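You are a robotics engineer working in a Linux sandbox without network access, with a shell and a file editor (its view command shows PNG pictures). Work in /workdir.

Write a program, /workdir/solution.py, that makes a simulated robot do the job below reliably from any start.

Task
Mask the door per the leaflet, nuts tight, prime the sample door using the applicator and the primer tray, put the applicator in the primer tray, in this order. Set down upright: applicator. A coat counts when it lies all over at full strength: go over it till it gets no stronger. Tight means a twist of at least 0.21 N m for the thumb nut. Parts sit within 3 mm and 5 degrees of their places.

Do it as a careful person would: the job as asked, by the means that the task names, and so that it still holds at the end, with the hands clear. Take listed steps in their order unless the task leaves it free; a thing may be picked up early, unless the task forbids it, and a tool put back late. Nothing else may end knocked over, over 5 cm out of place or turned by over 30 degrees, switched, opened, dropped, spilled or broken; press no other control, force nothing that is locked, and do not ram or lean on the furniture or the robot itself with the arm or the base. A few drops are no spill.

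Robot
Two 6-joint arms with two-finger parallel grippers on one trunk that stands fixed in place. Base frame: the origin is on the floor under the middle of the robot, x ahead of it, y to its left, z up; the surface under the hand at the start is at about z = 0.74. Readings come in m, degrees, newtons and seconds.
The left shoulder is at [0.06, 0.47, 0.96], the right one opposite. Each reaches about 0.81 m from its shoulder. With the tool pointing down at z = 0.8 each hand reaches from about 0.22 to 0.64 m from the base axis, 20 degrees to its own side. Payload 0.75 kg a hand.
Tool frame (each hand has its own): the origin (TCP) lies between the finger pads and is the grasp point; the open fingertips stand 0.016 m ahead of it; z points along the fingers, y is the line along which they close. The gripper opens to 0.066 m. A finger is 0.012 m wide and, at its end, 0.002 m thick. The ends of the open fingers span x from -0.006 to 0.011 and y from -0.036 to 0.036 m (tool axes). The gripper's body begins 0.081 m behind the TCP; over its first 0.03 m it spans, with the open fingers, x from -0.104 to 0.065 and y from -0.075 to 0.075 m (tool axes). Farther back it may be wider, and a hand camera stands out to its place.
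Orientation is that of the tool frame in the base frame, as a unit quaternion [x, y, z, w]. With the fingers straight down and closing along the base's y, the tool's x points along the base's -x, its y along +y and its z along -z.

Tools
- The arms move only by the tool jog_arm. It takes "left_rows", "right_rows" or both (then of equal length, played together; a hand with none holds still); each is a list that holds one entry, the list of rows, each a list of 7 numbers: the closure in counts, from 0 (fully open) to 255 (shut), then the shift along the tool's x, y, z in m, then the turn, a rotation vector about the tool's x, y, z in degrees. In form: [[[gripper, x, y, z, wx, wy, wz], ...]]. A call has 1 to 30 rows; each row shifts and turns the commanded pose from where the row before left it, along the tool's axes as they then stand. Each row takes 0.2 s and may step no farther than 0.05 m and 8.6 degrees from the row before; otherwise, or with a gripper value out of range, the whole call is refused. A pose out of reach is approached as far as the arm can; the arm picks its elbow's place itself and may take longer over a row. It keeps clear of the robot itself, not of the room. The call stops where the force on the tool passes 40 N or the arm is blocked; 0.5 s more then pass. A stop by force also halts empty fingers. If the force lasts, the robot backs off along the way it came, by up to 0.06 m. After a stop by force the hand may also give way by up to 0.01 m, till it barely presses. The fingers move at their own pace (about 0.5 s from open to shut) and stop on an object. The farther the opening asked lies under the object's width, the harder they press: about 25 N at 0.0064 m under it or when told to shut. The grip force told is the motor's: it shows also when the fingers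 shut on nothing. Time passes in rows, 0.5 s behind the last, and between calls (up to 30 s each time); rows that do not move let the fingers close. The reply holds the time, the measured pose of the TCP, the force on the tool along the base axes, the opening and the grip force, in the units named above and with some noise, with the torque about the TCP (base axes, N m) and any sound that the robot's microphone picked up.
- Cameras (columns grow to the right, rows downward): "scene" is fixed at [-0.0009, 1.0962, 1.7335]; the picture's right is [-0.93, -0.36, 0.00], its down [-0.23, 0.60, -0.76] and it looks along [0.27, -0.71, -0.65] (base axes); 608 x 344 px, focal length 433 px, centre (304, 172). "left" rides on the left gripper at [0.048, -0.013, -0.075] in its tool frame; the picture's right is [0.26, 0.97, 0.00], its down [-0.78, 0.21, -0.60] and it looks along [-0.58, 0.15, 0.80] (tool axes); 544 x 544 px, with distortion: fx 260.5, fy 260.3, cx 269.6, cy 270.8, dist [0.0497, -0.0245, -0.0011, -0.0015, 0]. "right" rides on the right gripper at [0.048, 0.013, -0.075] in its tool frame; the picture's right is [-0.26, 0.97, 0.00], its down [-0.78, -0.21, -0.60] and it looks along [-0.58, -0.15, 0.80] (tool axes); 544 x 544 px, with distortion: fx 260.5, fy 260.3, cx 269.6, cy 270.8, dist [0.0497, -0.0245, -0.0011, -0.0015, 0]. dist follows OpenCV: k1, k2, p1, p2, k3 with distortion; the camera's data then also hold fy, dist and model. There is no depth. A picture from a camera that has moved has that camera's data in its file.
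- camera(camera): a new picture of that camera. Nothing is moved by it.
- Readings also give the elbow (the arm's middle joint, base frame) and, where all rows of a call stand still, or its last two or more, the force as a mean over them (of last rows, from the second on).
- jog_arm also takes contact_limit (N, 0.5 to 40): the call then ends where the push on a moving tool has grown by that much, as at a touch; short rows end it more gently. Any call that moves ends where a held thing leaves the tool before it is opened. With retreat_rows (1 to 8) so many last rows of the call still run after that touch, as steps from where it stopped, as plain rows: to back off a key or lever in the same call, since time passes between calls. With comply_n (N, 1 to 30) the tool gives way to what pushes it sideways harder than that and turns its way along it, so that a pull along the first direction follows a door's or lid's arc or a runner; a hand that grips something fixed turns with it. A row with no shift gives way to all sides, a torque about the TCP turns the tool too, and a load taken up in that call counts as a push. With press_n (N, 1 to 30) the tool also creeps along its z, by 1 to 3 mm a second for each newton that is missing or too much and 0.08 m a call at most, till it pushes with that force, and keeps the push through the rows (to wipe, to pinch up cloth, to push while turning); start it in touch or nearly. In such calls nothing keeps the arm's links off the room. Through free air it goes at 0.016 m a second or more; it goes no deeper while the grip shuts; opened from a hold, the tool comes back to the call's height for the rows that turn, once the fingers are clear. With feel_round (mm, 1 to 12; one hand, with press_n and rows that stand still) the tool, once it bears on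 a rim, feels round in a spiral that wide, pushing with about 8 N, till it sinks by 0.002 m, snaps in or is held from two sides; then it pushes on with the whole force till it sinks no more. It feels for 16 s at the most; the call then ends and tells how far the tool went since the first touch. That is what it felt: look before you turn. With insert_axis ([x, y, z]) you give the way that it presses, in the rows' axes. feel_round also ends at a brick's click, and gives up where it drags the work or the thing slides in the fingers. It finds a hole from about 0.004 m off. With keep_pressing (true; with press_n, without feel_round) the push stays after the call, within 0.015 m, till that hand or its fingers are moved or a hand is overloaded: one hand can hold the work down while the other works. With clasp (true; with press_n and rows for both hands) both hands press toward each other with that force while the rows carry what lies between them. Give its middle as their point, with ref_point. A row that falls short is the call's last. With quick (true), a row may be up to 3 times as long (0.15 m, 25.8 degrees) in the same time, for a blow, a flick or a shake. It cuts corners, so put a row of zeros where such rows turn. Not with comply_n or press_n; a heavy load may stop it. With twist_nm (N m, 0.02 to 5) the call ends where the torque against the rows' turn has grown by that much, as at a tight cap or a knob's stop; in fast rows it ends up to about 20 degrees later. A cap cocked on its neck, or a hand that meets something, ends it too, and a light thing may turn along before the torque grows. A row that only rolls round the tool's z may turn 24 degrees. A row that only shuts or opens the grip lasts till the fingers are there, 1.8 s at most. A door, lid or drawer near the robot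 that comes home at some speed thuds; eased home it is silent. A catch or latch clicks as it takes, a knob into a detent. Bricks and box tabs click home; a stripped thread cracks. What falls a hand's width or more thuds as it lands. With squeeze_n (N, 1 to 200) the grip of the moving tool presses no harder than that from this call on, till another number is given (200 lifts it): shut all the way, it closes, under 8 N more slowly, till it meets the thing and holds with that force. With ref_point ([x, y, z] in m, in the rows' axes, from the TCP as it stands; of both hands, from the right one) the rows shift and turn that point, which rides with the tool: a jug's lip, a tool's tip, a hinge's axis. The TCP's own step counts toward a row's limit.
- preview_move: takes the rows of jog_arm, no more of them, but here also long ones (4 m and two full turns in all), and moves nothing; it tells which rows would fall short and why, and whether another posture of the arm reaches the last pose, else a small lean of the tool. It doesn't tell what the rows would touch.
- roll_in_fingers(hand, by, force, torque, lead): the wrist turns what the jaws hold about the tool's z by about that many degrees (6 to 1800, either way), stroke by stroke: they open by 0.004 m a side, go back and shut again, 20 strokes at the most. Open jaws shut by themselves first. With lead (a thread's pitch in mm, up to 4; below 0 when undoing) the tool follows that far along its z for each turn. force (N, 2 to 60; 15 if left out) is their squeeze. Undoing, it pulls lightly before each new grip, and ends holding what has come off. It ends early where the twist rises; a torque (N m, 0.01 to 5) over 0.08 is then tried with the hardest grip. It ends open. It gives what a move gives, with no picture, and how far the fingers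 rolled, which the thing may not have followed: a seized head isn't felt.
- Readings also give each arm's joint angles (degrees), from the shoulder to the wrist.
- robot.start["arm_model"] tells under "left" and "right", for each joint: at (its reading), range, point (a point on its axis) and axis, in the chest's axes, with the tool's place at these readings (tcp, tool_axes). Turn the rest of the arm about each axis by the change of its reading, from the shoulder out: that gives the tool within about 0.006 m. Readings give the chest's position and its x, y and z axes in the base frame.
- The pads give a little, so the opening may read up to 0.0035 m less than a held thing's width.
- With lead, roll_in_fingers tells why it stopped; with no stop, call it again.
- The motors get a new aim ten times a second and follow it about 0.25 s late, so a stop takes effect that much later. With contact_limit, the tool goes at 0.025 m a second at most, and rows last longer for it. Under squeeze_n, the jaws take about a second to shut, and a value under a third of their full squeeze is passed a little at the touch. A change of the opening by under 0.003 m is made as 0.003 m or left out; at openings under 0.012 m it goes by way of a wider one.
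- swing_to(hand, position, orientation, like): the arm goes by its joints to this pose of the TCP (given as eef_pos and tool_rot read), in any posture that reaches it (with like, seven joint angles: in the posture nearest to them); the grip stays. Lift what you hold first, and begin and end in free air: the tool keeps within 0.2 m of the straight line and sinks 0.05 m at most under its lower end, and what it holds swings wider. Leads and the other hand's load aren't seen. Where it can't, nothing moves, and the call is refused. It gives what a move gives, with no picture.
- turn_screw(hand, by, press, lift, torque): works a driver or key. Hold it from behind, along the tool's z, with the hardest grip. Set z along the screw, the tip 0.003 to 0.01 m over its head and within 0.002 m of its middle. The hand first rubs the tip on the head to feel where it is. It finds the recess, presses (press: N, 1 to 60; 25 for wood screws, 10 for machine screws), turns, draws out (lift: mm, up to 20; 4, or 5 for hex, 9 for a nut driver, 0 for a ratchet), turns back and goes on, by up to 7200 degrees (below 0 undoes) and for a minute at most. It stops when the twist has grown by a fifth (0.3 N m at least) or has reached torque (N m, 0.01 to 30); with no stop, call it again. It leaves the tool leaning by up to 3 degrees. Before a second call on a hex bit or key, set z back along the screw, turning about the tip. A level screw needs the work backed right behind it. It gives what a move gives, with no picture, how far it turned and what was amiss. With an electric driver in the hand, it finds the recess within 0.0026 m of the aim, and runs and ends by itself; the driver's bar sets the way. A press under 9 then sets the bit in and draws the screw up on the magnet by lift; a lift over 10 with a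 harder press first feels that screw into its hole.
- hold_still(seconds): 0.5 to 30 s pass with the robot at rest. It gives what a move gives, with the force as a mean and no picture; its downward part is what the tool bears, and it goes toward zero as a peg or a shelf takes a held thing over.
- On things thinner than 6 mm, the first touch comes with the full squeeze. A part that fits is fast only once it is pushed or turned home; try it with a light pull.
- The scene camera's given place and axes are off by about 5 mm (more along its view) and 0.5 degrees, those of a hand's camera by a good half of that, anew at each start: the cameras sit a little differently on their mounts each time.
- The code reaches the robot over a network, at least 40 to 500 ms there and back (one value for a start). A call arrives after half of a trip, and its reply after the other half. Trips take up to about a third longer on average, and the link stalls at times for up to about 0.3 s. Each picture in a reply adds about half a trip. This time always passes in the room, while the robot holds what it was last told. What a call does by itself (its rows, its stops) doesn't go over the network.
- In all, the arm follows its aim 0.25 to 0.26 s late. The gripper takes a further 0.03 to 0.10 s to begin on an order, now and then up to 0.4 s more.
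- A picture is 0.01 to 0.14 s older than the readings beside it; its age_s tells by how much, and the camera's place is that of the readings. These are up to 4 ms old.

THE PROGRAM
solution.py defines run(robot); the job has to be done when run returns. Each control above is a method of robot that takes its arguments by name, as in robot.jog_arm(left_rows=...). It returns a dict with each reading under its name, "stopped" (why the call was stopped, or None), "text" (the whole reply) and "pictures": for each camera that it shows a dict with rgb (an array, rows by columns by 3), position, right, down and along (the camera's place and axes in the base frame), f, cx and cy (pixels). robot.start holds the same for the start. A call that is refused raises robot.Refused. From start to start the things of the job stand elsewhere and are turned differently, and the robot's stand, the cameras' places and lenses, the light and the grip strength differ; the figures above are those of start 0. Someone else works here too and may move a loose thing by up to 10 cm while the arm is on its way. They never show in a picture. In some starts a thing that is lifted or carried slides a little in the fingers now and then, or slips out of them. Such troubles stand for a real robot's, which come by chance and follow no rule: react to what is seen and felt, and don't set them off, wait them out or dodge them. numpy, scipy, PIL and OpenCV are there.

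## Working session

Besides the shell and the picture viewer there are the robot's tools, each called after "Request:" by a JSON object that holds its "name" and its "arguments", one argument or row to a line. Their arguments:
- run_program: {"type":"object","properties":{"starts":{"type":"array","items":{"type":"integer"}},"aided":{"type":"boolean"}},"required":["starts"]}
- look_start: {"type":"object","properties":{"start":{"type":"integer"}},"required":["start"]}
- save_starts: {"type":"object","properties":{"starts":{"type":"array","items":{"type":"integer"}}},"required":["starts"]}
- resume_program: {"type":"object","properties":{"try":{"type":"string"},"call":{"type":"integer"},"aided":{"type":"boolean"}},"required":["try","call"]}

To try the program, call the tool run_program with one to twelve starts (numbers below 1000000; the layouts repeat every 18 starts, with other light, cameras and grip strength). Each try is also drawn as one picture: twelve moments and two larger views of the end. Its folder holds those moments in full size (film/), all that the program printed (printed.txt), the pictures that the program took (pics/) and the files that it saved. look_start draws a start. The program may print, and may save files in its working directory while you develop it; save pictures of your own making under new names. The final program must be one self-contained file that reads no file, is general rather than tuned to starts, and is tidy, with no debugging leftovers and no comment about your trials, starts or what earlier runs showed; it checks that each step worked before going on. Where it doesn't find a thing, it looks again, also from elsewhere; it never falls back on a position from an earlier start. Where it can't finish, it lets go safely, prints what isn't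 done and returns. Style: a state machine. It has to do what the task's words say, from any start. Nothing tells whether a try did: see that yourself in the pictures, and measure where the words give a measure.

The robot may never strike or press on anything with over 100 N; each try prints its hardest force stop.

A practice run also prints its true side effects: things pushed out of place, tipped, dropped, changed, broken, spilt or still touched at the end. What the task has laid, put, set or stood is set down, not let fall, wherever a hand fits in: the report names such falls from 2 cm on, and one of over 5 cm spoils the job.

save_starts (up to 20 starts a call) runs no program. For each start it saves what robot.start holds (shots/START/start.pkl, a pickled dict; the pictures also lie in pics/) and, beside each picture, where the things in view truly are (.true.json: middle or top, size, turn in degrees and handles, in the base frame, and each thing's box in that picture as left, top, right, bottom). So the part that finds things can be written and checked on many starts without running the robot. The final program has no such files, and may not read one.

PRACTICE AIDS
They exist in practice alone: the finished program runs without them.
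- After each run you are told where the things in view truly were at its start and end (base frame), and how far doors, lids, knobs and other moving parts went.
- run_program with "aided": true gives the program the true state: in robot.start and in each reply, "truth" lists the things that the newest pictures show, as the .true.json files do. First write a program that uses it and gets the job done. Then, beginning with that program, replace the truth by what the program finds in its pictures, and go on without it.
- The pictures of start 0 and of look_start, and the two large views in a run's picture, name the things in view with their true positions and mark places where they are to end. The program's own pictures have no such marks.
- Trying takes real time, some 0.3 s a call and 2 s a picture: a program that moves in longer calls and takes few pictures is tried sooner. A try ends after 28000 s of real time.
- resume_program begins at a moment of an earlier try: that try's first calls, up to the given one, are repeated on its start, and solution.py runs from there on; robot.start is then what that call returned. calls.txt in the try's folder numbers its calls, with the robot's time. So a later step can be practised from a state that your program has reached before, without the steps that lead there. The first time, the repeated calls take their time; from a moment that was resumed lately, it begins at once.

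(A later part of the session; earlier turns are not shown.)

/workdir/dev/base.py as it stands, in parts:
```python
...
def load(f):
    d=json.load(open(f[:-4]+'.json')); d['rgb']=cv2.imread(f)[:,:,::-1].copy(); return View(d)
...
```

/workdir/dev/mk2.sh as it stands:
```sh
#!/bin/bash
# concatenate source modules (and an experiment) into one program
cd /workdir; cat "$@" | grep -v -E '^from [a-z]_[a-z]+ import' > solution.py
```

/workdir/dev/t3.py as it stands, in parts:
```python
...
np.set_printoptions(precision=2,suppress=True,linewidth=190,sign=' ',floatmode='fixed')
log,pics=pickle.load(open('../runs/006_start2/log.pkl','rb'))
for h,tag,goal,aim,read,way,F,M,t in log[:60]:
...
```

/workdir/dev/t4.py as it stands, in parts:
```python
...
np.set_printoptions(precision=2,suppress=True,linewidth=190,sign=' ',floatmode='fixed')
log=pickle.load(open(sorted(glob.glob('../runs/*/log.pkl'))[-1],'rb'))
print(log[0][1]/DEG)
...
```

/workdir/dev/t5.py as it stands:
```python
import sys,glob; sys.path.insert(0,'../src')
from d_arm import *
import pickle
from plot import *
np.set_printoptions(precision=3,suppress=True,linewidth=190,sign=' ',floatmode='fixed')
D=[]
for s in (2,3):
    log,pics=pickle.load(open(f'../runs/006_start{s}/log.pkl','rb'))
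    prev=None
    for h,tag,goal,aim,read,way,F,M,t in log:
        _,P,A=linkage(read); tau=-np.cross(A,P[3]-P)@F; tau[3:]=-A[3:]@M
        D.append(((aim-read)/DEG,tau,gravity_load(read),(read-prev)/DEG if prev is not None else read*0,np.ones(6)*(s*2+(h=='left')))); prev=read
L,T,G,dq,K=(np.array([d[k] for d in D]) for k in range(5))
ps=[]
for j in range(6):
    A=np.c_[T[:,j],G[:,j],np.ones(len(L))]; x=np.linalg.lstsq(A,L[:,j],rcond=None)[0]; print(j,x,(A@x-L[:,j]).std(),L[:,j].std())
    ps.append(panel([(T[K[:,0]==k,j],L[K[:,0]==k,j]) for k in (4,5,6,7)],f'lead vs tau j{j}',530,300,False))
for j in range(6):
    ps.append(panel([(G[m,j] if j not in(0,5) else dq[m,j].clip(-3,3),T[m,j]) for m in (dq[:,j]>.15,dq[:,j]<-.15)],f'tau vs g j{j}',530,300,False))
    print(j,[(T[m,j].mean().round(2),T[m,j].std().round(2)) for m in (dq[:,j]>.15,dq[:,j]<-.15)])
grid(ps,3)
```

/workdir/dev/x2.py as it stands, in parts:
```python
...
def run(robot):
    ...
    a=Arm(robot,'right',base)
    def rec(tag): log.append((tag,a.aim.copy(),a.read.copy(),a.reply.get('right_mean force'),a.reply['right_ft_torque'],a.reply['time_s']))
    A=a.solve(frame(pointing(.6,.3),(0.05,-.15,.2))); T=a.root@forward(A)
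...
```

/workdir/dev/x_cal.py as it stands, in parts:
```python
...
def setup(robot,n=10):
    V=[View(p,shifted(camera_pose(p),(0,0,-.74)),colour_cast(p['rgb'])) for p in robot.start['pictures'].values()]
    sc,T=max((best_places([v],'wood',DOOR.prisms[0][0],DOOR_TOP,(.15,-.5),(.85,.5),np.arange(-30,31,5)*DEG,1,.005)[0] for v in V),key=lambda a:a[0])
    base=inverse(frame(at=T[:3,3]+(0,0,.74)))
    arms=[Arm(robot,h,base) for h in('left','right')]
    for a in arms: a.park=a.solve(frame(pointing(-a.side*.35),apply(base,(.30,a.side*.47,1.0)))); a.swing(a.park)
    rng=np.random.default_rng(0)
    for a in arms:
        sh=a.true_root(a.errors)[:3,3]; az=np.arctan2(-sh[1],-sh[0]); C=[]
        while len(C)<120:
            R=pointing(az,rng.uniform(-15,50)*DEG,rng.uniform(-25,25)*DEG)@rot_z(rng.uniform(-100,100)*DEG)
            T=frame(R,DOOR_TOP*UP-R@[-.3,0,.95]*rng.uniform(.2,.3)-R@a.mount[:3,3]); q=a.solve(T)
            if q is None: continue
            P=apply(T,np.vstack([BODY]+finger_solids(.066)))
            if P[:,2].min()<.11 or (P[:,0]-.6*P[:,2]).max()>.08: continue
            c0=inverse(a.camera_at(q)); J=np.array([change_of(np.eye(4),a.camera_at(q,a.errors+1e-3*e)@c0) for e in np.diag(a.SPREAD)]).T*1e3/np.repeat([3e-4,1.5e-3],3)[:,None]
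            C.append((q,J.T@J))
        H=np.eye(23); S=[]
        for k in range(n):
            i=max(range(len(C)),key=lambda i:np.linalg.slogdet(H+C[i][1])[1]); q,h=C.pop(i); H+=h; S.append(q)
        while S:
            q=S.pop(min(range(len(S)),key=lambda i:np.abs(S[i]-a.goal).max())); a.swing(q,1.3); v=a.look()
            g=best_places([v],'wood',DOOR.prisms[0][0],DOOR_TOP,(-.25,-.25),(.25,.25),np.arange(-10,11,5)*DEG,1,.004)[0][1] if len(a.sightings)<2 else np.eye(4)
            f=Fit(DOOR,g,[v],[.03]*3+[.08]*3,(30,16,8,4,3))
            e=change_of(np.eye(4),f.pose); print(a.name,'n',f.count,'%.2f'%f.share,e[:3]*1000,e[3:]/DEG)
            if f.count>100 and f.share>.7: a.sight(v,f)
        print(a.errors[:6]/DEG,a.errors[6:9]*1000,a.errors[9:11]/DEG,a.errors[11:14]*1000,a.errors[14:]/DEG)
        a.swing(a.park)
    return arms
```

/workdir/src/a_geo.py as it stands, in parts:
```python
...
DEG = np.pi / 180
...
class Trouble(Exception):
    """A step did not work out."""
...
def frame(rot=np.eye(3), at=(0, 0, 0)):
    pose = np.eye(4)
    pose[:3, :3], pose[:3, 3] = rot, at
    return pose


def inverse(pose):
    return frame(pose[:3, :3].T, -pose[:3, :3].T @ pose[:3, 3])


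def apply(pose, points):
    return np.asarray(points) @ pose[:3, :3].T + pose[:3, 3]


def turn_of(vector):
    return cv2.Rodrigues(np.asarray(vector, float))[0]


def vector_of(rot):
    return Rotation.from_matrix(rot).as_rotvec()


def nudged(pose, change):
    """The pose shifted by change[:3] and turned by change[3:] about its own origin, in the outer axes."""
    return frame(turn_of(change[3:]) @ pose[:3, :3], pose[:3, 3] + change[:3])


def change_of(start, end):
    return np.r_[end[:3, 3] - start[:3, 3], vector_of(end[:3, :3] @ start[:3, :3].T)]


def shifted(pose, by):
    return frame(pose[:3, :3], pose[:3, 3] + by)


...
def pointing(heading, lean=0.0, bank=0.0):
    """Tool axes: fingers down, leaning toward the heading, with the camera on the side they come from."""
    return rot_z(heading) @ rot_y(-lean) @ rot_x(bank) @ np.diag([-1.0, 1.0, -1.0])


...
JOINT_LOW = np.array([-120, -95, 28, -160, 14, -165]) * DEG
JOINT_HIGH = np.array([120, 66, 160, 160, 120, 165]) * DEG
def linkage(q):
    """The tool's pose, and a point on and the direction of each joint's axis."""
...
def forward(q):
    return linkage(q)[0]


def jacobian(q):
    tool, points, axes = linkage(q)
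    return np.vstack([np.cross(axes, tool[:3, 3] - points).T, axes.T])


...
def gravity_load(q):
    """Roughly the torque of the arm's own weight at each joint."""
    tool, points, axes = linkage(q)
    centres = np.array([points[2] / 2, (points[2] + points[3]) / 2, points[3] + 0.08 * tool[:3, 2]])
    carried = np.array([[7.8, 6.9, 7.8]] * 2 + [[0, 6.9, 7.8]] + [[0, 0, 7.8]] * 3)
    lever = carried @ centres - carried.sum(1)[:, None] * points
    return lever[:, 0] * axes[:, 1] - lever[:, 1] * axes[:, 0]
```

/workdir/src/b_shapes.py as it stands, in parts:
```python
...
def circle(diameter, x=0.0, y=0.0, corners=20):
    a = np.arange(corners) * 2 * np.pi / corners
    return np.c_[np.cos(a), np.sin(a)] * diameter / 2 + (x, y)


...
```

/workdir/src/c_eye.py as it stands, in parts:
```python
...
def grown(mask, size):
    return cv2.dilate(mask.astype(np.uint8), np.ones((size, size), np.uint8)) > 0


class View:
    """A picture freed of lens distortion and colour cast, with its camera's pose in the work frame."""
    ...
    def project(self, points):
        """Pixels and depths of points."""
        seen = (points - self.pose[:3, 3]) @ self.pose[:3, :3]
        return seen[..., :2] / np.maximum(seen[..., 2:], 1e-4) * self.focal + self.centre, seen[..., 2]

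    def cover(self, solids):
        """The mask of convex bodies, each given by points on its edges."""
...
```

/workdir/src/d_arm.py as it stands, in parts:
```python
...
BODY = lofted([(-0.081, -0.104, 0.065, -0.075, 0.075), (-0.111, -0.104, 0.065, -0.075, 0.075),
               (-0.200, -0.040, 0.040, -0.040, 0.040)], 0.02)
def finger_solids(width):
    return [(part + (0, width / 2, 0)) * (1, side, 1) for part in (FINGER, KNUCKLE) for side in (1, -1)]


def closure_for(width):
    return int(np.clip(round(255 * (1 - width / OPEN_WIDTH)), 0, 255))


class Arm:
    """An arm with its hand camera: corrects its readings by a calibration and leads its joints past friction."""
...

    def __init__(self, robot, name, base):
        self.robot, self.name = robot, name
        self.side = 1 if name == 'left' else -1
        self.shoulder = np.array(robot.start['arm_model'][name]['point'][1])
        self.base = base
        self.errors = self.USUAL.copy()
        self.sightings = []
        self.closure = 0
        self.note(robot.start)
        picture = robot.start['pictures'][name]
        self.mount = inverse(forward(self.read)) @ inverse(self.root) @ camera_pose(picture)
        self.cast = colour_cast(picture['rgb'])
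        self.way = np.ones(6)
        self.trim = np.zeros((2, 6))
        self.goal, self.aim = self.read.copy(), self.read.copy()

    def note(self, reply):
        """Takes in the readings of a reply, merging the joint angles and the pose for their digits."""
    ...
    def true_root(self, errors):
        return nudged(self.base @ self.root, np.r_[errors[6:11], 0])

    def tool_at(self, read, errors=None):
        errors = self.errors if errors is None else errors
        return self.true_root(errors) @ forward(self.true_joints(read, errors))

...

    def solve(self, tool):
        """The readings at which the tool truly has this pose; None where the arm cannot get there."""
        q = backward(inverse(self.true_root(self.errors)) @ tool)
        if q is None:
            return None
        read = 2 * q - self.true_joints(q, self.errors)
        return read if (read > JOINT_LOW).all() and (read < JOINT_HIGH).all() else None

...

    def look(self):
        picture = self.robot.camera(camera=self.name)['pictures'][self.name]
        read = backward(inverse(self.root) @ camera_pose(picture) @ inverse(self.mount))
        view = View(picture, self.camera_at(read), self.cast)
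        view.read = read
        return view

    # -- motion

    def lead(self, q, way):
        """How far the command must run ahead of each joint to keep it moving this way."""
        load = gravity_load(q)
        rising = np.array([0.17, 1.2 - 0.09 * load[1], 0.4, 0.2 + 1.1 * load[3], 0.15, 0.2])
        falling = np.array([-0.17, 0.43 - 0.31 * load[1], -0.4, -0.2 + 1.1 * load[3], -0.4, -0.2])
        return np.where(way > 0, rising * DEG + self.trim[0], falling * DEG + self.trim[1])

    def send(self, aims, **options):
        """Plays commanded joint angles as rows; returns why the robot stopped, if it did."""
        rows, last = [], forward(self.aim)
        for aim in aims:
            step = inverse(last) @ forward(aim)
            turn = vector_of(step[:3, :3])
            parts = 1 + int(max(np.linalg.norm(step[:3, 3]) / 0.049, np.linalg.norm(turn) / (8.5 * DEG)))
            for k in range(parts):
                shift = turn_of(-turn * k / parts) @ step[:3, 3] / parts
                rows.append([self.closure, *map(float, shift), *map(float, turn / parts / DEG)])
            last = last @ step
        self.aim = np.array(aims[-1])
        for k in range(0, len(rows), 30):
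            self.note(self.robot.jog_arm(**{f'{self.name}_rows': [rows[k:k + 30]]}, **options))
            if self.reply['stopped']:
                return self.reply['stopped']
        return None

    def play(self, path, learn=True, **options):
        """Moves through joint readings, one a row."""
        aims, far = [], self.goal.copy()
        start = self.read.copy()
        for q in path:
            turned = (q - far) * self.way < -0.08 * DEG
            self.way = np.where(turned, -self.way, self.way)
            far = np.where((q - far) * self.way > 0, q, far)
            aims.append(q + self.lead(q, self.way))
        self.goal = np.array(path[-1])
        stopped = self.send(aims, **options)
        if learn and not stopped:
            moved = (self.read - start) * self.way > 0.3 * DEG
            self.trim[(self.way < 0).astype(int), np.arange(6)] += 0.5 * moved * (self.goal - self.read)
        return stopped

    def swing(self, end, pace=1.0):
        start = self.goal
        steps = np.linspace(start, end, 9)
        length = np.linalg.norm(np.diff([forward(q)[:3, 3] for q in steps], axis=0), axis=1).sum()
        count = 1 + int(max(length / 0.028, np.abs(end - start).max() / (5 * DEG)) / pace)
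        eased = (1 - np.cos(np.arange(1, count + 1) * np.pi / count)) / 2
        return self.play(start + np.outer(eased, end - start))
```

View /workdir/view/a.png

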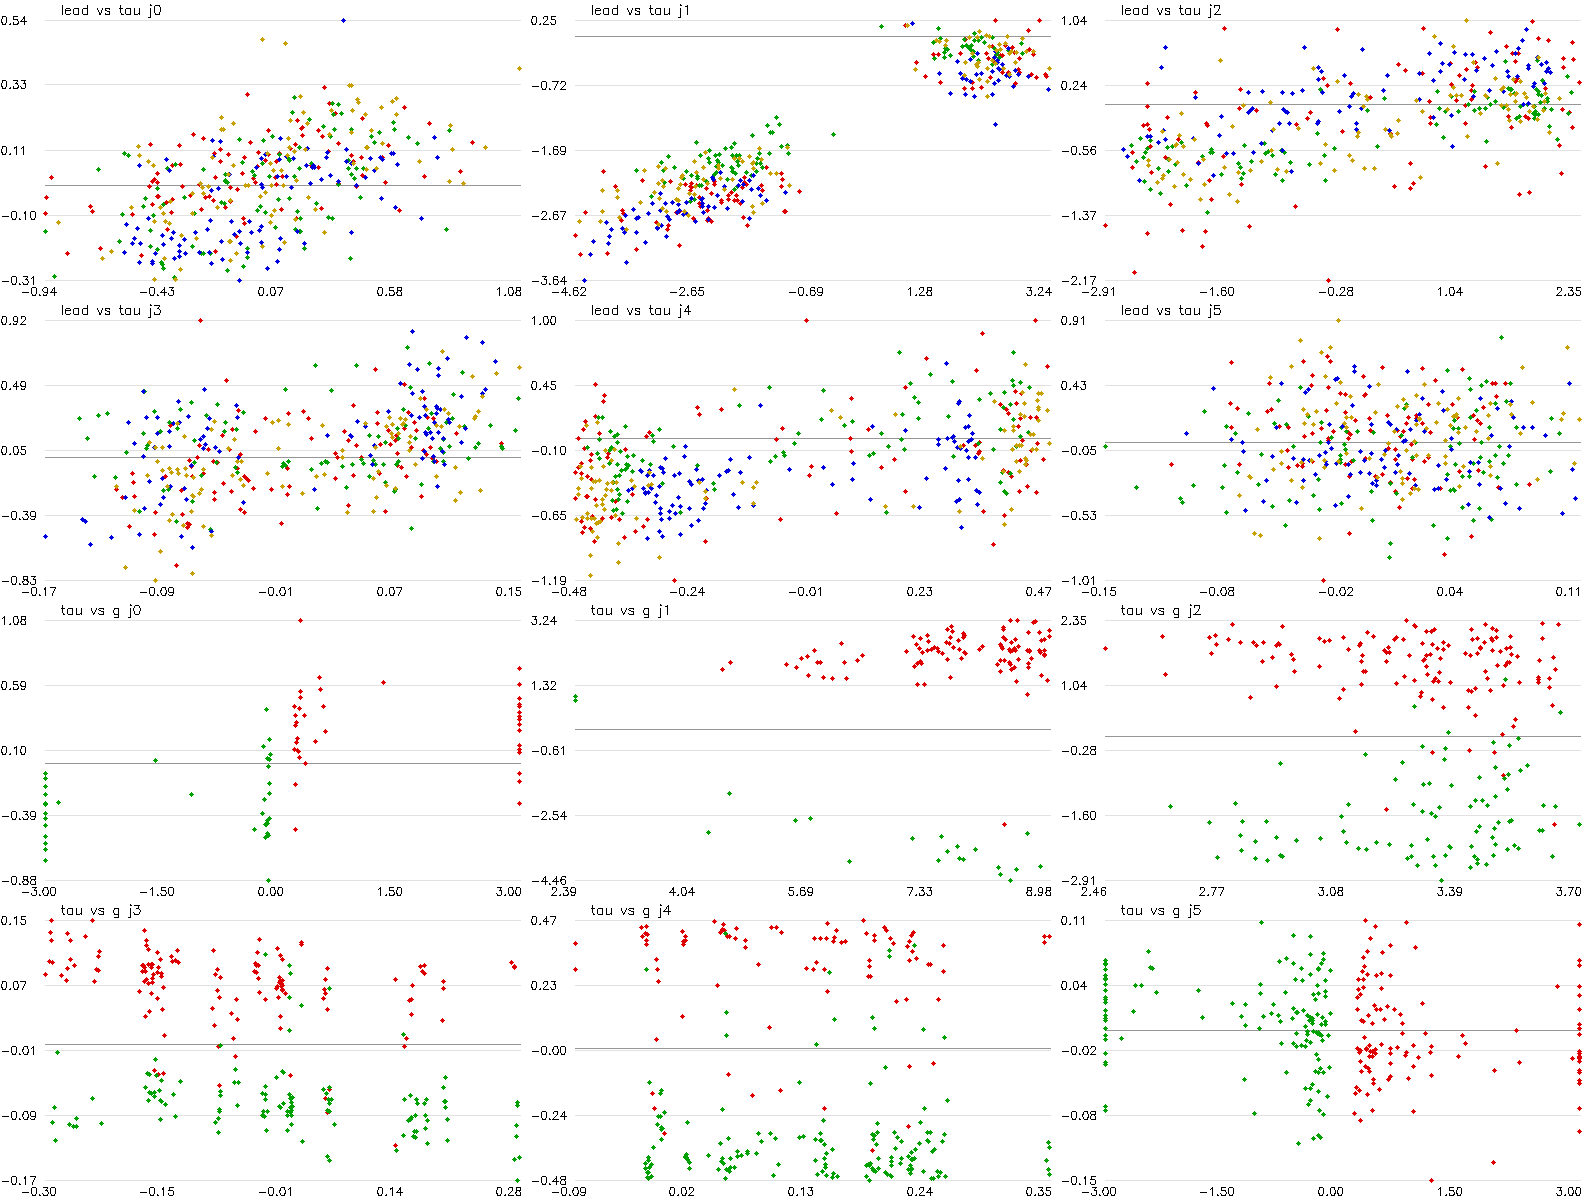

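```bash
cd /workdir/dev; sed -i 's/tau=-np.cross(A,P\[3\]-P)@F; tau\[3:\]=-A\[3:\]@M/tau=-np.cross(A,P[3]-P)@F-A@M/' t5.py; cat >> t5.py <<'E'
for j in range(6):
    for m in (dq[:,j]>.25,dq[:,j]<-.25):
        print(j,'tau fit',np.polyfit(G[m,j]+1e-6*np.random.randn(m.sum()),T[m,j],1),'median tau',np.median(T[m,j]).round(3),'p',np.percentile(T[m,j],[20,80]),'lead',np.median(L[m,j]).round(2))
E
python3 t5.py 2>&1 | grep -v Warn
cat > x3.py <<'E'
from d_arm import *
import pickle
GIVE=np.array([.5,.4,.22,2.2,.65,0])*DEG
def run(robot):
    base=inverse(frame(at=(.45,0,.74))); log=[]; rng=np.random.default_rng(3)
    a=Arm(robot,'right',base)
    def rest(q): g=gravity_load(q); return np.array([0,.18-.189*g[1],-.15,-1.*g[3],-.11-.5*g[4],0])*DEG
    def strain():
        _,P,A=linkage(a.read); r=a.reply
        return -(np.cross(A,P[3]-P)@r.get('right_mean force',r['right_contact_force'])+A@r['right_ft_torque'])*GIVE
    def edges(q,way): g=gravity_load(q); return np.where(way>0,[.3,1.9+.09*g[1],1.9,.09,.4,0],[-.3,-1.2-.33*g[1],-2.1,-.09,-.42,0])*GIVE
    def sync(): a.aim=a.read+strain()+rest(a.read)
    def rec(tag,goal): log.append((tag,goal.copy(),a.read.copy(),strain(),a.reply['time_s']))
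    def move(Q,relax):
        sync(); way=np.sign(strain()); last=a.read; aims=[]
        for q in Q:
            way=np.where(np.abs(q-last)>.02*DEG,np.sign(q-last),way); last=q; aims.append(q+rest(q)+edges(q,way))
        if relax: aims+=[aims[-1]]*2+[q+rest(q)]
        a.send(aims+[aims[-1]]*3)
    def correct(goal,mode):
        sync(); J=jacobian(a.read); e=change_of(forward(a.read),forward(goal)); W=np.array([1,1,.5,.03,.03,.11])
        use=[0,1,2,3,4,5] if abs(e[2])>.004 else [0,2,3,4,5]
        lever=np.linalg.norm(J*W[:,None],axis=0); best=None
        for n in range(1,len(use)+1):
            for S in itertools.combinations(use,n):
                S=list(S); A=J[:,S]*W[:,None]; x=np.linalg.lstsq(A,e*W,rcond=None)[0]; c=np.sum((A@x-e*W)**2)+n*.00025**2
                if best is None or c<best[0]: best=(c,S,x)
        dq=np.zeros(6); dq[best[1]]=best[2]; q=a.read+dq
        push=q+rest(q)+edges(q,np.sign(dq))*(dq!=0)*mode['frac']; mid=q+rest(q)
        kick=np.array([0,.35*DEG,0,0,0,0])*mode['kick']*(dq[1]==0)
        aims=[push+kick]*3+[mid]*4 if mode['relax'] else [push+kick]+[push]*4
        a.send(aims)
    modes=[dict(frac=f,kick=k,relax=r) for f,k,r in ((1,0,1),(1,1,1),(.8,1,0),(.8,0,0))]
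    for n in range(24):
        sh=a.true_root(a.errors)[:3,3]
        while True:
            p=np.array([rng.uniform(-.12,.06),rng.uniform(-.25,0),.14]); az=np.arctan2(*(p-sh)[1::-1])
            T=frame(pointing(az+rng.uniform(-1,1),rng.choice([0,20,35])*DEG),p); Q=[a.solve(shifted(T,(0,0,z))) for z in np.linspace(.04,-.02,13)]
            if all(q is not None for q in Q): break
        m=n%4; a.goal=a.read; a.swing(Q[0]); move(Q[1:9],modes[m]['relax']); rec((m,0),Q[8])
        for k in range(5): correct(Q[8],modes[m]); rec((m,k+1),Q[8])
        move(Q[9:10],False); rec((m,6),Q[9])
    pickle.dump(log,open('log.pkl','wb'))
E
./mk2.sh src/a_geo.py src/b_shapes.py src/c_eye.py src/d_arm.py dev/x3.py
cat > t6.py <<'E'
import sys,glob; sys.path.insert(0,'../src')
from d_arm import *
import pickle
np.set_printoptions(precision=2,suppress=True,linewidth=190,sign=' ',floatmode='fixed')
E={}
for f in sorted(glob.glob('../runs/*/log.pkl'))[-2:]:
  for i,(tag,goal,read,s,t) in enumerate(pickle.load(open(f,'rb'))):
    e=change_of(forward(goal),forward(read)); E.setdefault(tag,[]).append(np.r_[np.hypot(*e[:2])*1000,e[2]*1000,e[5]/DEG,np.hypot(*e[3:5])/DEG])
    if i<28 and f.endswith('2/log.pkl'): print(tag,(read-goal)/DEG,s/DEG,e[:3]*1000,e[3:]/DEG)
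for k in sorted(E): v=np.array(E[k]); print(k,np.sqrt((v**2).mean(0)),np.abs(v).max(0))
E
```

```text
0 [ 0.226  0.000  0.009] 0.12948216715108635 0.1527964735776147
1 [ 0.416 -0.183  0.172] 0.2503099451623397 1.0162288832030268
2 [ 0.245  0.417 -1.516] 0.4255164706327291 0.544932928939043
3 [ 1.035 -0.964 -0.004] 0.22712045949855184 0.28931492881058846
4 [ 0.512 -0.496 -0.109] 0.3226074224330469 0.37176340606573344
5 [ 0.324  0.000 -0.004] 0.3121688613997006 0.31254791425958567
0 [(np.float64(0.27), np.float64(0.26)), (np.float64(-0.3), np.float64(0.24))]
1 [(np.float64(2.04), np.float64(0.63)), (np.float64(-3.14), np.float64(1.54))]
2 [(np.float64(1.18), np.float64(0.58)), (np.float64(-1.47), np.float64(0.67))]
3 [(np.float64(0.07), np.float64(0.05)), (np.float64(-0.07), np.float64(0.05))]
4 [(np.float64(0.29), np.float64(0.2)), (np.float64(-0.33), np.float64(0.18))]
5 [(np.float64(-0.0), np.float64(0.05)), (np.float64(0.01), np.float64(0.05))]
0 tau fit [ 7226.601     0.277] median tau 0.33 p [ 0.138  0.465] lead 0.17
0 tau fit [-31865.213     -0.368] median tau -0.384 p [-0.551 -0.262] lead -0.17
1 tau fit [ 0.162  0.857] median tau 2.12 p [ 1.789  2.455] lead -0.26
1 tau fit [-0.723  1.797] median tau -3.615 p [-4.110 -2.832] lead -2.68
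2 tau fit [-0.483  2.836] median tau 1.398 p [ 0.915  1.610] lead 0.14
2 tau fit [ 0.861 -4.357] median tau -1.731 p [-2.032 -0.972] lead -0.54
3 tau fit [-0.094  0.067] median tau 0.085 p [ 0.055  0.103] lead 0.19
3 tau fit [-0.055 -0.073] median tau -0.074 p [-0.100 -0.054] lead -0.12
4 tau fit [ 0.158  0.281] median tau 0.386 p [ 0.238  0.425] lead -0.09
4 tau fit [-0.049 -0.327] median tau -0.398 p [-0.447 -0.308] lead -0.4
5 tau fit [-3269.054    -0.003] median tau -0.016 p [-0.038  0.043] lead 0.08
5 tau fit [-3379.560     0.009] median tau 0.013 p [-0.022  0.048] lead -0.16
```

Request:
{"name": "run_program", "arguments": {
  "starts": [2,3]
}}

```text
start 2: the program ran to its end; ended at 448 s after 193 calls; force stops 0; side effects: none; picture: runs/008_start2/film.png
truly, at the start (base frame, m): end shield middle [0.425, 0.319, 0.75], turned -92.0 degrees; side shield middle [0.384, 0.418, 0.751], turned -1.0 degrees; end shield middle [0.348, -0.057, 0.75], turned -80.0 degrees; side shield middle [0.382, 0.622, 0.751], turned 29.0 degrees; thumb nut middle [0.386, -0.304, 0.754], turned -116.0 degrees; thumb nut middle [0.668, -0.171, 0.754], turned -67.0 degrees; applicator middle [0.28, -0.173, 0.769], turned 23.0 degrees; sample door middle [0.395, 0.13, 0.761], turned -90.0 degrees; primer tray middle [0.485, -0.185, 0.749], turned -90.0 degrees; mask tray top [0.485, -0.185, 0.744], turned -90.0 degrees; leaflet middle [0.689, 0.13, 0.873], turned -95.0 degrees
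truly, at the end (base frame, m): end shield middle [0.425, 0.319, 0.75], turned -92.0 degrees; side shield middle [0.384, 0.418, 0.751], turned -1.0 degrees; end shield middle [0.348, -0.057, 0.75], turned -80.0 degrees; side shield middle [0.382, 0.622, 0.751], turned 29.0 degrees; thumb nut middle [0.386, -0.304, 0.754], turned -116.0 degrees; thumb nut middle [0.668, -0.171, 0.754], turned -67.0 degrees; applicator middle [0.28, -0.173, 0.769], turned 23.0 degrees; sample door middle [0.395, 0.13, 0.761], turned -90.0 degrees; primer tray middle [0.485, -0.185, 0.749], turned -90.0 degrees; mask tray top [0.485, -0.185, 0.744], turned -90.0 degrees; leaflet middle [0.689, 0.13, 0.873], turned -95.0 degrees

start 3: the program ran to its end; ended at 412 s after 193 calls; force stops 0; side effects: none; picture: runs/008_start3/film.png
truly, at the start (base frame, m): end shield middle [0.561, 0.269, 0.75], turned 95.0 degrees; side shield middle [0.525, 0.371, 0.751], turned 0.0 degrees; end shield middle [0.495, -0.115, 0.75], turned -90.0 degrees; side shield middle [0.464, 0.571, 0.751], turned 27.0 degrees; thumb nut middle [0.433, -0.403, 0.754], turned 98.0 degrees; thumb nut middle [0.469, -0.203, 0.754], turned -98.0 degrees; applicator middle [0.51, -0.443, 0.769], turned -83.0 degrees; sample door middle [0.495, 0.08, 0.761], turned -90.0 degrees; primer tray middle [0.712, -0.198, 0.749], turned 102.0 degrees; mask tray top [0.712, -0.198, 0.744], turned 102.0 degrees
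truly, at the end (base frame, m): end shield middle [0.561, 0.269, 0.75], turned 95.0 degrees; side shield middle [0.525, 0.371, 0.751], turned 0.0 degrees; end shield middle [0.495, -0.115, 0.75], turned -90.0 degrees; side shield middle [0.464, 0.571, 0.751], turned 27.0 degrees; thumb nut middle [0.433, -0.403, 0.754], turned 98.0 degrees; thumb nut middle [0.469, -0.203, 0.754], turned -98.0 degrees; applicator middle [0.51, -0.443, 0.769], turned -83.0 degrees; sample door middle [0.495, 0.08, 0.761], turned -90.0 degrees; primer tray middle [0.712, -0.198, 0.749], turned 102.0 degrees; mask tray top [0.712, -0.198, 0.744], turned 102.0 degrees
```

```bash
cd /workdir/dev; python3 t6.py
```

```text
(0, 0) [ 0.12  0.17  0.13 -0.69 -0.19  0.56] [-0.05 -0.02 -0.17  0.02  0.25 -0.00] [-0.99 -1.14 -2.49] [-0.54  0.14  0.03]
(0, 1) [-0.22  0.13 -0.15  0.27  0.26 -0.25] [ 0.08 -0.24  0.37  0.14  0.12  0.00] [ 0.94 -0.14  0.16] [ 0.18  0.15 -0.06]
(0, 2) [-0.23  0.12 -0.15  0.32  0.29 -0.21] [ 0.07  0.11 -0.22 -0.12  0.19 -0.00] [ 0.87 -0.07  0.29] [ 0.23  0.21 -0.11]
(0, 3) [-0.23  0.13 -0.18  0.30  0.33 -0.26] [ 0.12 -0.02 -0.04 -0.02  0.07  0.00] [ 0.93  0.05  0.40] [ 0.23  0.19 -0.04]
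(0, 4) [-0.24  0.17 -0.23 -0.60  0.40  0.65] [ 0.12  0.09 -0.23 -0.19  0.29 -0.00] [ 0.69 -1.18 -0.59] [-0.21  0.41 -0.14]
(0, 5) [-0.20  0.12 -0.27 -0.08  0.31  0.47] [ 0.11 -0.37  0.14 -0.06 -0.27 -0.00] [ 1.26 -0.08  0.49] [ 0.12  0.35 -0.35]
(0, 6) [-0.18  0.48  0.06  0.21  0.30  0.02] [ 0.08  0.60  0.34  0.21 -0.29  0.00] [-1.05 -0.99 -3.31] [-0.11  0.79 -0.17]
(1, 0) [ 0.03  0.24  0.00 -0.51 -0.15  0.23] [-0.14  0.04 -0.16  0.26  0.27  0.00] [ 0.68 -0.38 -1.60] [-0.28 -0.20  0.12]
(1, 1) [ 0.07  0.25 -0.34 -0.37  0.83  0.67] [ 0.00 -0.22 -0.29  0.12  0.27  0.00] [-0.35 -0.90 -1.00] [-0.62  0.40 -0.37]
(1, 2) [ 0.05  0.26 -0.37 -0.04  0.52  0.03] [-0.07 -0.04  0.13  0.08 -0.29  0.00] [-0.03  0.35 -0.57] [-0.33  0.25  0.02]
(1, 3) [ 0.07  0.25 -0.34 -0.41  0.43  0.05] [-0.00  0.16 -0.03 -0.12  0.22 -0.00] [ 0.55  0.11 -0.49] [-0.47 -0.03  0.25]
(1, 4) [ 0.07  0.25 -0.36 -0.18  0.75  0.05] [ 0.07 -0.13 -0.01  0.05 -0.01  0.00] [-0.42 -0.35 -0.79] [-0.58  0.31  0.11]
(1, 5) [ 0.09  0.24 -0.51 -0.20  0.72  0.06] [-0.01 -0.12 -0.10  0.06  0.15  0.00] [ 0.18  0.52  0.11] [-0.44  0.17  0.13]
(1, 6) [-0.28  0.48  0.08  0.24 -0.38 -0.21] [-0.14  0.68  0.39  0.14 -0.32  0.00] [ 1.19 -1.06 -3.62] [-0.05  0.22 -0.21]
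(2, 0) [-0.31  0.51 -0.32  0.27 -0.16 -0.27] [-0.07  0.84  0.40 -0.13 -0.30 -0.00] [ 2.23  0.08 -2.85] [ 0.01  0.23 -0.13]
(2, 1) [ 0.00  0.54 -1.11  0.25  1.66 -0.29] [ 0.19  0.02 -0.48 -0.15  0.28 -0.00] [ 0.31 -0.44  0.24] [-0.96  0.47 -0.33]
(2, 2) [-0.03  0.54 -1.14  0.54  1.59 -0.69] [ 0.08 -0.19  0.20 -0.18 -0.16 -0.00] [-0.00  0.07  0.17] [-0.87  0.64 -0.09]
(2, 3) [-0.01  0.52 -1.14  0.55  1.54 -0.69] [-0.11  0.15 -0.21  0.16  0.24  0.00] [-0.09  0.35  0.34] [-0.81  0.62 -0.06]
(2, 4) [-0.03  0.54 -0.75  0.61  1.13 -1.03] [-0.13 -0.09  0.16  0.20  0.06  0.00] [-0.82 -0.25 -1.75] [-0.88  0.72  0.34]
(2, 5) [-0.04  0.53 -0.91  0.21  1.50 -0.86] [ 0.08 -0.03 -0.47  0.07  0.24  0.00] [ 0.32 -1.12 -0.64] [-1.19  0.46  0.23]
(2, 6) [ 0.10  0.08  0.02 -0.46  0.13  0.34] [ 0.16 -1.39  0.33 -0.17 -0.31 -0.00] [ 0.15 -0.52 -0.45] [-0.29 -0.24 -0.04]
(3, 0) [ 0.15  0.37  0.09  0.07 -0.20  0.06] [ 0.04  0.73  0.37  0.08 -0.31  0.00] [-1.27  0.75 -3.45] [-0.13  0.25  0.05]
(3, 1) [ 0.14  0.44 -0.50 -0.15  1.18  0.02] [-0.11 -0.13 -0.49 -0.21  0.28 -0.00] [-2.00 -0.14 -2.22] [-0.77  0.81  0.31]
(3, 2) [-0.22  0.41 -0.59  0.76  1.16 -0.46] [-0.25 -0.05 -0.44  0.17 -0.15  0.00] [-0.66 -0.35 -1.22] [-0.17  1.09 -0.07]
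(3, 3) [-0.24  0.38 -0.78  0.35  1.39 -0.29] [ 0.13  0.09 -0.39 -0.09  0.27 -0.00] [ 0.24 -0.91 -0.33] [-0.41  0.92 -0.01]
(3, 4) [-0.05  0.41 -0.84 -0.03  1.07  0.06] [ 0.22 -0.05 -0.05 -0.16 -0.30 -0.00] [ 0.81  0.43  0.07] [-0.38  0.51  0.01]
(3, 5) [-0.07  0.39 -0.81  0.46  1.10 -0.25] [-0.14  0.10 -0.04  0.07  0.13 -0.00] [ 0.02  1.06  0.15] [-0.14  0.74  0.04]
(3, 6) [-0.06  0.09  0.06 -0.07  0.39 -0.22] [-0.01  0.65  0.38  0.22 -0.27  0.00] [-1.00 -1.56 -1.54] [-0.42  0.32  0.22]
(0, 0) [ 1.50  1.40  0.26  0.34] [ 2.52  2.49  0.53  0.56]
(0, 1) [ 0.88  0.64  0.16  0.48] [ 1.50  1.75  0.41  0.81]
(0, 2) [ 0.79  0.52  0.25  0.33] [ 1.38  1.12  0.42  0.50]
(0, 3) [ 1.15  0.57  0.15  0.51] [ 2.16  1.57  0.37  0.96]
(0, 4) [ 1.13  0.65  0.24  0.49] [ 2.30  1.34  0.58  0.77]
(0, 5) [ 1.00  0.57  0.23  0.44] [ 1.46  1.25  0.62  0.80]
(0, 6) [ 1.22  2.27  0.23  0.45] [ 2.22  3.31  0.49  0.80]
(1, 0) [ 1.51  1.83  0.16  0.28] [ 2.72  3.13  0.29  0.41]
(1, 1) [ 0.98  1.12  0.21  0.52] [ 1.84  2.50  0.37  1.12]
(1, 2) [ 1.35  1.79  0.14  0.51] [ 2.81  4.83  0.30  0.85]
(1, 3) [ 1.01  0.54  0.15  0.47] [ 1.42  1.30  0.39  0.96]
(1, 4) [ 1.00  0.81  0.25  0.50] [ 2.05  2.24  0.46  1.01]
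(1, 5) [ 0.99  0.77  0.17  0.57] [ 1.58  1.66  0.28  1.02]
(1, 6) [ 1.44  1.94  0.21  0.36] [ 2.25  3.68  0.47  0.62]
(2, 0) [ 1.64  2.18  0.28  0.34] [ 2.47  3.22  0.57  0.53]
(2, 1) [ 0.97  1.05  0.24  0.75] [ 1.52  1.80  0.48  1.39]
(2, 2) [ 0.97  0.67  0.23  0.72] [ 1.90  1.27  0.38  1.21]
(2, 3) [ 1.06  0.72  0.20  0.68] [ 2.28  1.65  0.37  1.02]
(2, 4) [ 0.93  0.93  0.14  0.64] [ 1.62  1.75  0.34  1.14]
(2, 5) [ 1.17  0.56  0.17  0.83] [ 1.66  1.08  0.28  1.28]
(2, 6) [ 1.25  2.08  0.26  0.43] [ 1.94  3.48  0.53  0.60]
(3, 0) [ 1.94  2.05  0.25  0.33] [ 4.16  3.86  0.45  0.57]
(3, 1) [ 1.07  1.24  0.22  0.72] [ 2.00  2.22  0.49  1.27]
(3, 2) [ 0.97  0.68  0.17  0.67] [ 1.83  1.22  0.34  1.14]
(3, 3) [ 0.87  0.64  0.22  0.61] [ 1.48  1.23  0.47  1.04]
(3, 4) [ 1.18  1.39  0.19  0.78] [ 2.72  3.25  0.30  1.28]
(3, 5) [ 0.87  0.85  0.16  0.63] [ 1.26  2.44  0.47  1.02]
(3, 6) [ 1.24  2.33  0.25  0.33] [ 2.40  4.55  0.55  0.61]
```

```bash
cd /workdir/src; python3 - <<'E'
s=open('d_arm.py').read()
i=s.index('    # -- motion')
s=s[:i]+'''    # -- motion

    def slack(self, q):
        """How far the command lies from each joint when its friction bears nothing."""
        load = gravity_load(q)
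        return np.array([0, 0.17 - 0.185 * load[1], -0.15, -load[3], -0.11 - 0.5 * load[4], 0]) * DEG

    def breakaway(self, q, way):
        """How much farther it must lie for the joint to move this way."""
        load = gravity_load(q)[1]
        rising, falling = [0.16, 0.35 + 0.066 * load, 0.38, 0.18, 0.25, 0.08], [0.17, 0.3 + 0.15 * load, 0.42, 0.18, 0.26, 0.08]
        return way * np.where(way > 0, rising, falling) * DEG

    def strain(self):
        """How far the command lies beyond the slack, judged from the motors' force."""
        _, points, axes = linkage(self.read)
        force = self.reply.get(f'{self.name}_mean force', self.reply[f'{self.name}_contact_force'])
        return -(np.cross(axes, points[3] - points) @ force + axes @ self.reply[f'{self.name}_ft_torque']) * self.GIVE

    def send(self, aims, **options):
        """Plays commanded joint angles as rows; returns why the robot stopped, if it did."""
        rows, last = [], forward(self.aim)
        for aim in aims:
            step = inverse(last) @ forward(aim)
            turn = vector_of(step[:3, :3])
            parts = 1 + int(max(np.linalg.norm(step[:3, 3]) / 0.049, np.linalg.norm(turn) / (8.5 * DEG)))
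            for k in range(parts):
                shift = turn_of(-turn * k / parts) @ step[:3, 3] / parts
                rows.append([self.closure, *np.round(np.r_[shift, turn / parts / DEG], 7).tolist()])
            last = last @ step
        self.aim = np.array(aims[-1])
        for k in range(0, len(rows), 30):
            self.note(self.robot.jog_arm(**{f'{self.name}_rows': [rows[k:k + 30]]}, **options))
            if self.reply['stopped']:
                return self.reply['stopped']
        return None

    def led(self, path):
        """The commands that take the joints through these readings."""
        aims, far, way = [], self.read, np.zeros(6)
        for q in path:
            way = np.where(np.abs(q - far) > 0.06 * DEG, np.sign(q - far), way)
            far = np.where((q - far) * way > 0, q, far)
            aims.append(q + self.slack(q) + self.breakaway(q, way))
        return aims

    def play(self, path, rest=True, **options):
        """Moves through joint readings, one a row, from free air; at rest no joint is left creeping."""
        self.aim = self.read + self.slack(self.read) + self.strain()
        aims = self.led(path)
        if rest:
            aims += [aims[-1]] * 2 + [path[-1] + self.slack(path[-1])] * 4
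        return self.send(aims, **options)

    def swing(self, end, pace=1.0, rest=True):
        start = self.read
        length = np.linalg.norm(np.diff([forward(q)[:3, 3] for q in np.linspace(start, end, 9)], axis=0), axis=1).sum()
        count = 1 + int(max(length / 0.028, np.abs(end - start).max() / (5 * DEG)) / pace)
        eased = (1 - np.cos(np.arange(1, count + 1) * np.pi / count)) / 2
        return self.play(start + np.outer(eased, end - start), rest)

    def line(self, start, end, step):
        """The readings along a straight move of the tool."""
        change = change_of(start, end)
        count = 1 + int(max(np.linalg.norm(change[:3]), 0.15 * np.linalg.norm(change[3:])) / step)
        path = [self.solve(nudged(start, change * k / count), 6 * DEG) for k in range(1, count + 1)]
        if any(q is None for q in path):
            raise Trouble(f'the {self.name} arm does not reach')
        return path

    def glide(self, end, step=0.006, rest=True, **options):
        return self.play(self.line(self.tool, end, step), rest, **options)

    def settle(self, goal, tolerance, point=np.zeros(3), swivel=0.03, tries=6):
        """Corrects with as few joints as will do, till a point that rides with the tool is at its place.

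        An error of heading counts as a shift at the swivel's distance.
        """
        weight = np.array([1, 1, 0.5, 0.035, 0.035, swivel])
        for _ in range(tries):
            tool = self.tool
            miss = change_of(tool @ frame(at=point), goal @ frame(at=point)) * weight
            if np.linalg.norm(miss) < tolerance:
                return True
            slopes = np.array([change_of(tool @ frame(at=point), self.tool_at(self.read + 1e-4 * e) @ frame(at=point))
                               for e in np.eye(6)]).T * 1e4 * weight[:, None]
            options = []
            for used in itertools.product((0, 1), (0, 1) if abs(miss[2]) > 0.0015 else (0,), *[(0, 1)] * 4):
                step = np.linalg.lstsq(slopes * used, miss, rcond=1e-6)[0] * used
                options.append((np.sum((slopes @ step - miss) ** 2) + sum(used) * 0.00025 ** 2, step))
            self.play([self.read + min(options, key=lambda option: option[0])[1]])
        return False

    def grip(self, width, rows=2, **options):
        self.closure = closure_for(width)
        return self.send([self.aim] * rows, **options)
'''
s=s.replace('''        self.way = np.ones(6)
        self.trim = np.zeros((2, 6))
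        self.goal, self.aim = self.read.copy(), self.read.copy()
''','''        self.aim = self.read.copy()
''')
s=s.replace('''    def __init__(self, robot, name, base):''','''    GIVE = np.array([0.45, 0.41, 0.23, 2.0, 0.62, 0.0]) * DEG  # of the joints' drives, per newton metre

    def __init__(self, robot, name, base):''').replace('* DEG]\n\n    GIVE','* DEG]\n    GIVE')
s=s.replace('def solve(self, tool):','def solve(self, tool, leeway=0.0):').replace('(read > JOINT_LOW).all() and (read < JOINT_HIGH).all()','(read > JOINT_LOW - leeway).all() and (read < JOINT_HIGH + leeway).all()')
open('d_arm.py','w').write(s)
E
cd ../dev; sed -i 's/S\[i\]-a.goal/S[i]-a.read/; s/a.swing(q,1.3)/a.swing(q,1.3,False)/; s/e=change_of(np.eye(4),f.pose); print.*//; s/^        print(a.errors.*//' x_cal.py
cat > x4.py <<'E'
from x_cal import *
def run(robot):
    tr=robot.start['truth']; arms=setup(robot); out=[]
    for a in arms: tr=tr+robot.camera(camera=a.name)['truth']
    door=np.array([t for t in tr if t['name']=='sample door'][0]['centre']); door[2]=.74; seen=[]
    items=[]
    for t in tr:
        if 'centre' in t and t['name'] not in('leaflet','painted swatch','sample door') and t['centre'] not in seen: seen.append(t['centre']); items.append((t['name'],np.array(t['centre'])-door,t['yaw']))
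    items+=[('stud',np.array([-.108,0,.045]),0),('pin',np.array([-.108,-.1,.04]),0)]
    for name,c,yaw in items:
        a=arms[int(c[1]<0.01)]; sh=a.true_root(a.errors)[:3,3]; az=np.arctan2(*(c-sh)[1::-1]); n=0
        for da,lean,d in ((0,50,.19),(-50,45,.19),(50,45,.19),(0,5,.2),(-25,35,.2),(25,35,.2)):
            R=pointing(az+da*DEG,lean*DEG); T=frame(R,c-R@[-.2,0,.98]*d-R@a.mount[:3,3]); q=a.solve(T)
            if q is None or n>=4: continue
            P=apply(T,np.vstack([BODY]+finger_solids(.066)))
            if P[:,2].min()<.075 or (P[:,0]-.6*P[:,2]).max()>.1 or P[P[:,0]<.2-door[0]][:,2].min(initial=1)<.1: continue
            up=a.solve(shifted(a.tool,(0,0,.05)),.1); u2=a.solve(shifted(T,(0,0,.05)),.1)
            if up is not None: a.swing(up,rest=False)
            if u2 is not None: a.swing(u2,rest=False)
            a.swing(q); v=a.look(); n+=1; out.append((name,c,yaw,a.name,v.rgb,v.pose,a.cast,a.tool))
        up=a.solve(shifted(a.tool,(0,0,.06)),.1)
        if up is not None: a.swing(up,rest=False)
        a.swing(a.park,rest=False)
    pickle.dump(out,open('log.pkl','wb'))
E
./mk2.sh src/a_geo.py src/b_shapes.py src/c_eye.py src/d_arm.py dev/x_cal.py dev/x4.py
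```

```text
(no output)
```

Request:
{"name": "run_program", "arguments": {
  "starts": [3,7],
  "aided": true
}}

```text
start 3: the program ran to its end; ended at 511 s after 223 calls; force stops 0; side effects: none; picture: runs/009_start3/film.png
truly, at the start (base frame, m): end shield middle [0.561, 0.269, 0.75], turned 95.0 degrees; side shield middle [0.525, 0.371, 0.751], turned 0.0 degrees; end shield middle [0.495, -0.115, 0.75], turned -90.0 degrees; side shield middle [0.464, 0.571, 0.751], turned 27.0 degrees; thumb nut middle [0.433, -0.403, 0.754], turned 98.0 degrees; thumb nut middle [0.469, -0.203, 0.754], turned -98.0 degrees; applicator middle [0.51, -0.443, 0.769], turned -83.0 degrees; sample door middle [0.495, 0.08, 0.761], turned -90.0 degrees; primer tray middle [0.712, -0.198, 0.749], turned 102.0 degrees; mask tray top [0.712, -0.198, 0.744], turned 102.0 degrees
truly, at the end (base frame, m): end shield middle [0.561, 0.269, 0.75], turned 95.0 degrees; side shield middle [0.525, 0.371, 0.751], turned 0.0 degrees; end shield middle [0.495, -0.115, 0.75], turned -90.0 degrees; side shield middle [0.464, 0.571, 0.751], turned 27.0 degrees; thumb nut middle [0.433, -0.403, 0.754], turned 98.0 degrees; thumb nut middle [0.469, -0.203, 0.754], turned -98.0 degrees; applicator middle [0.51, -0.443, 0.769], turned -83.0 degrees; sample door middle [0.495, 0.08, 0.761], turned -90.0 degrees; primer tray middle [0.712, -0.198, 0.749], turned 102.0 degrees; mask tray top [0.712, -0.198, 0.744], turned 102.0 degrees

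start 7: the program ran to its end; ended at 570 s after 240 calls; force stops 0; side effects: none; picture: runs/009_start7/film.png
truly, at the start (base frame, m): end shield middle [0.483, 0.262, 0.75], turned -91.0 degrees; side shield middle [0.49, 0.371, 0.751], turned -5.0 degrees; end shield middle [0.44, -0.104, 0.75], turned -90.0 degrees; side shield middle [0.498, 0.532, 0.751], turned -8.0 degrees; thumb nut middle [0.372, -0.303, 0.754], turned -108.0 degrees; thumb nut middle [0.312, -0.275, 0.754], turned 54.0 degrees; applicator middle [0.452, -0.185, 0.769], turned -6.0 degrees; sample door middle [0.445, 0.08, 0.761], turned -90.0 degrees; primer tray middle [0.551, -0.314, 0.749], turned -115.0 degrees; mask tray top [0.551, -0.314, 0.744], turned -115.0 degrees
truly, at the end (base frame, m): end shield middle [0.483, 0.262, 0.75], turned -91.0 degrees; side shield middle [0.49, 0.371, 0.751], turned -5.0 degrees; end shield middle [0.44, -0.104, 0.75], turned -90.0 degrees; side shield middle [0.498, 0.532, 0.751], turned -8.0 degrees; thumb nut middle [0.372, -0.303, 0.754], turned -108.0 degrees; thumb nut middle [0.312, -0.275, 0.754], turned 54.0 degrees; applicator middle [0.452, -0.185, 0.769], turned -6.0 degrees; sample door middle [0.445, 0.08, 0.761], turned -90.0 degrees; primer tray middle [0.551, -0.314, 0.749], turned -115.0 degrees; mask tray top [0.551, -0.314, 0.744], turned -115.0 degrees
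```

```bash
cd /workdir/dev; cat > util.py <<'E'
import sys,glob,pickle,time; sys.path.insert(0,'/workdir/src')
from d_arm import *
np.set_printoptions(precision=3,suppress=True,linewidth=170)
def mkview(rgb,pose,cast,tool=None,width=.066,name='left'):
    v=View(dict(rgb=rgb,f=260.5,fy=260.3,cx=269.6,cy=270.8),pose,cast)
    if tool is not None: v.blind|=grown(v.cover([apply(tool,s) for s in finger_solids(width)]),9)
    return v
def crop(v,centre,half,size=400,items=(),gamma=.7,label=''):
    c,d=v.project(np.array(centre)); h=half/d*v.focal[0]; k=size/(2*h)
    A=np.array([[-k,0,size/2+k*c[0]],[0,-k,size/2+k*c[1]]])
    im=cv2.warpAffine(v.rgb,A,(size,size),flags=cv2.INTER_CUBIC); im=(255*(im/255.)**gamma).astype(np.uint8)[:,:,::-1].copy()
    for P,col in items:
        px=v.project(P)[0] if P.shape[1]==3 else P
        for p in px@A[:,:2].T+A[:,2]:
            if np.abs(p).max()<5000: cv2.circle(im,(int(p[0]*4),int(p[1]*4)),4,col,-1,cv2.LINE_AA,2)
    cv2.putText(im,label,(3,14),0,.45,(0,0,255)); return im
def grid(ps,cols,out='/workdir/view/a.png'):
    ps=list(ps)
    while len(ps)%cols: ps.append(np.full_like(ps[0],255))
    cv2.imwrite(out,np.vstack([np.hstack(ps[i:i+cols]) for i in range(0,len(ps),cols)]))
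E
cat > t7.py <<'E'
from util import *
out=pickle.load(open('../runs/009_start7/log.pkl','rb'))
print([(o[0],o[3]) for o in out])
H={'stud':.022,'pin':.022,'thumb nut':.025,'applicator':.05}
ims=[crop(mkview(o[4],o[5],o[6]),o[1],H[o[0]],400,label=o[0]) for o in out if o[0] in H]
grid(ims[:20],4)
E
python3 t7.py
```

```text
[('end shield', 'left'), ('end shield', 'left'), ('end shield', 'left'), ('end shield', 'left'), ('side shield', 'left'), ('side shield', 'left'), ('side shield', 'left'), ('side shield', 'left'), ('end shield', 'right'), ('end shield', 'right'), ('end shield', 'right'), ('end shield', 'right'), ('side shield', 'left'), ('side shield', 'left'), ('side shield', 'left'), ('side shield', 'left'), ('thumb nut', 'right'), ('thumb nut', 'right'), ('thumb nut', 'right'), ('thumb nut', 'right'), ('thumb nut', 'right'), ('thumb nut', 'right'), ('thumb nut', 'right'), ('thumb nut', 'right'), ('applicator', 'right'), ('applicator', 'right'), ('applicator', 'right'), ('applicator', 'right'), ('primer tray', 'right'), ('primer tray', 'right'), ('primer tray', 'right'), ('primer tray', 'right'), ('stud', 'right'), ('stud', 'right'), ('stud', 'right'), ('stud', 'right'), ('pin', 'right'), ('pin', 'right'), ('pin', 'right'), ('pin', 'right')]
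```

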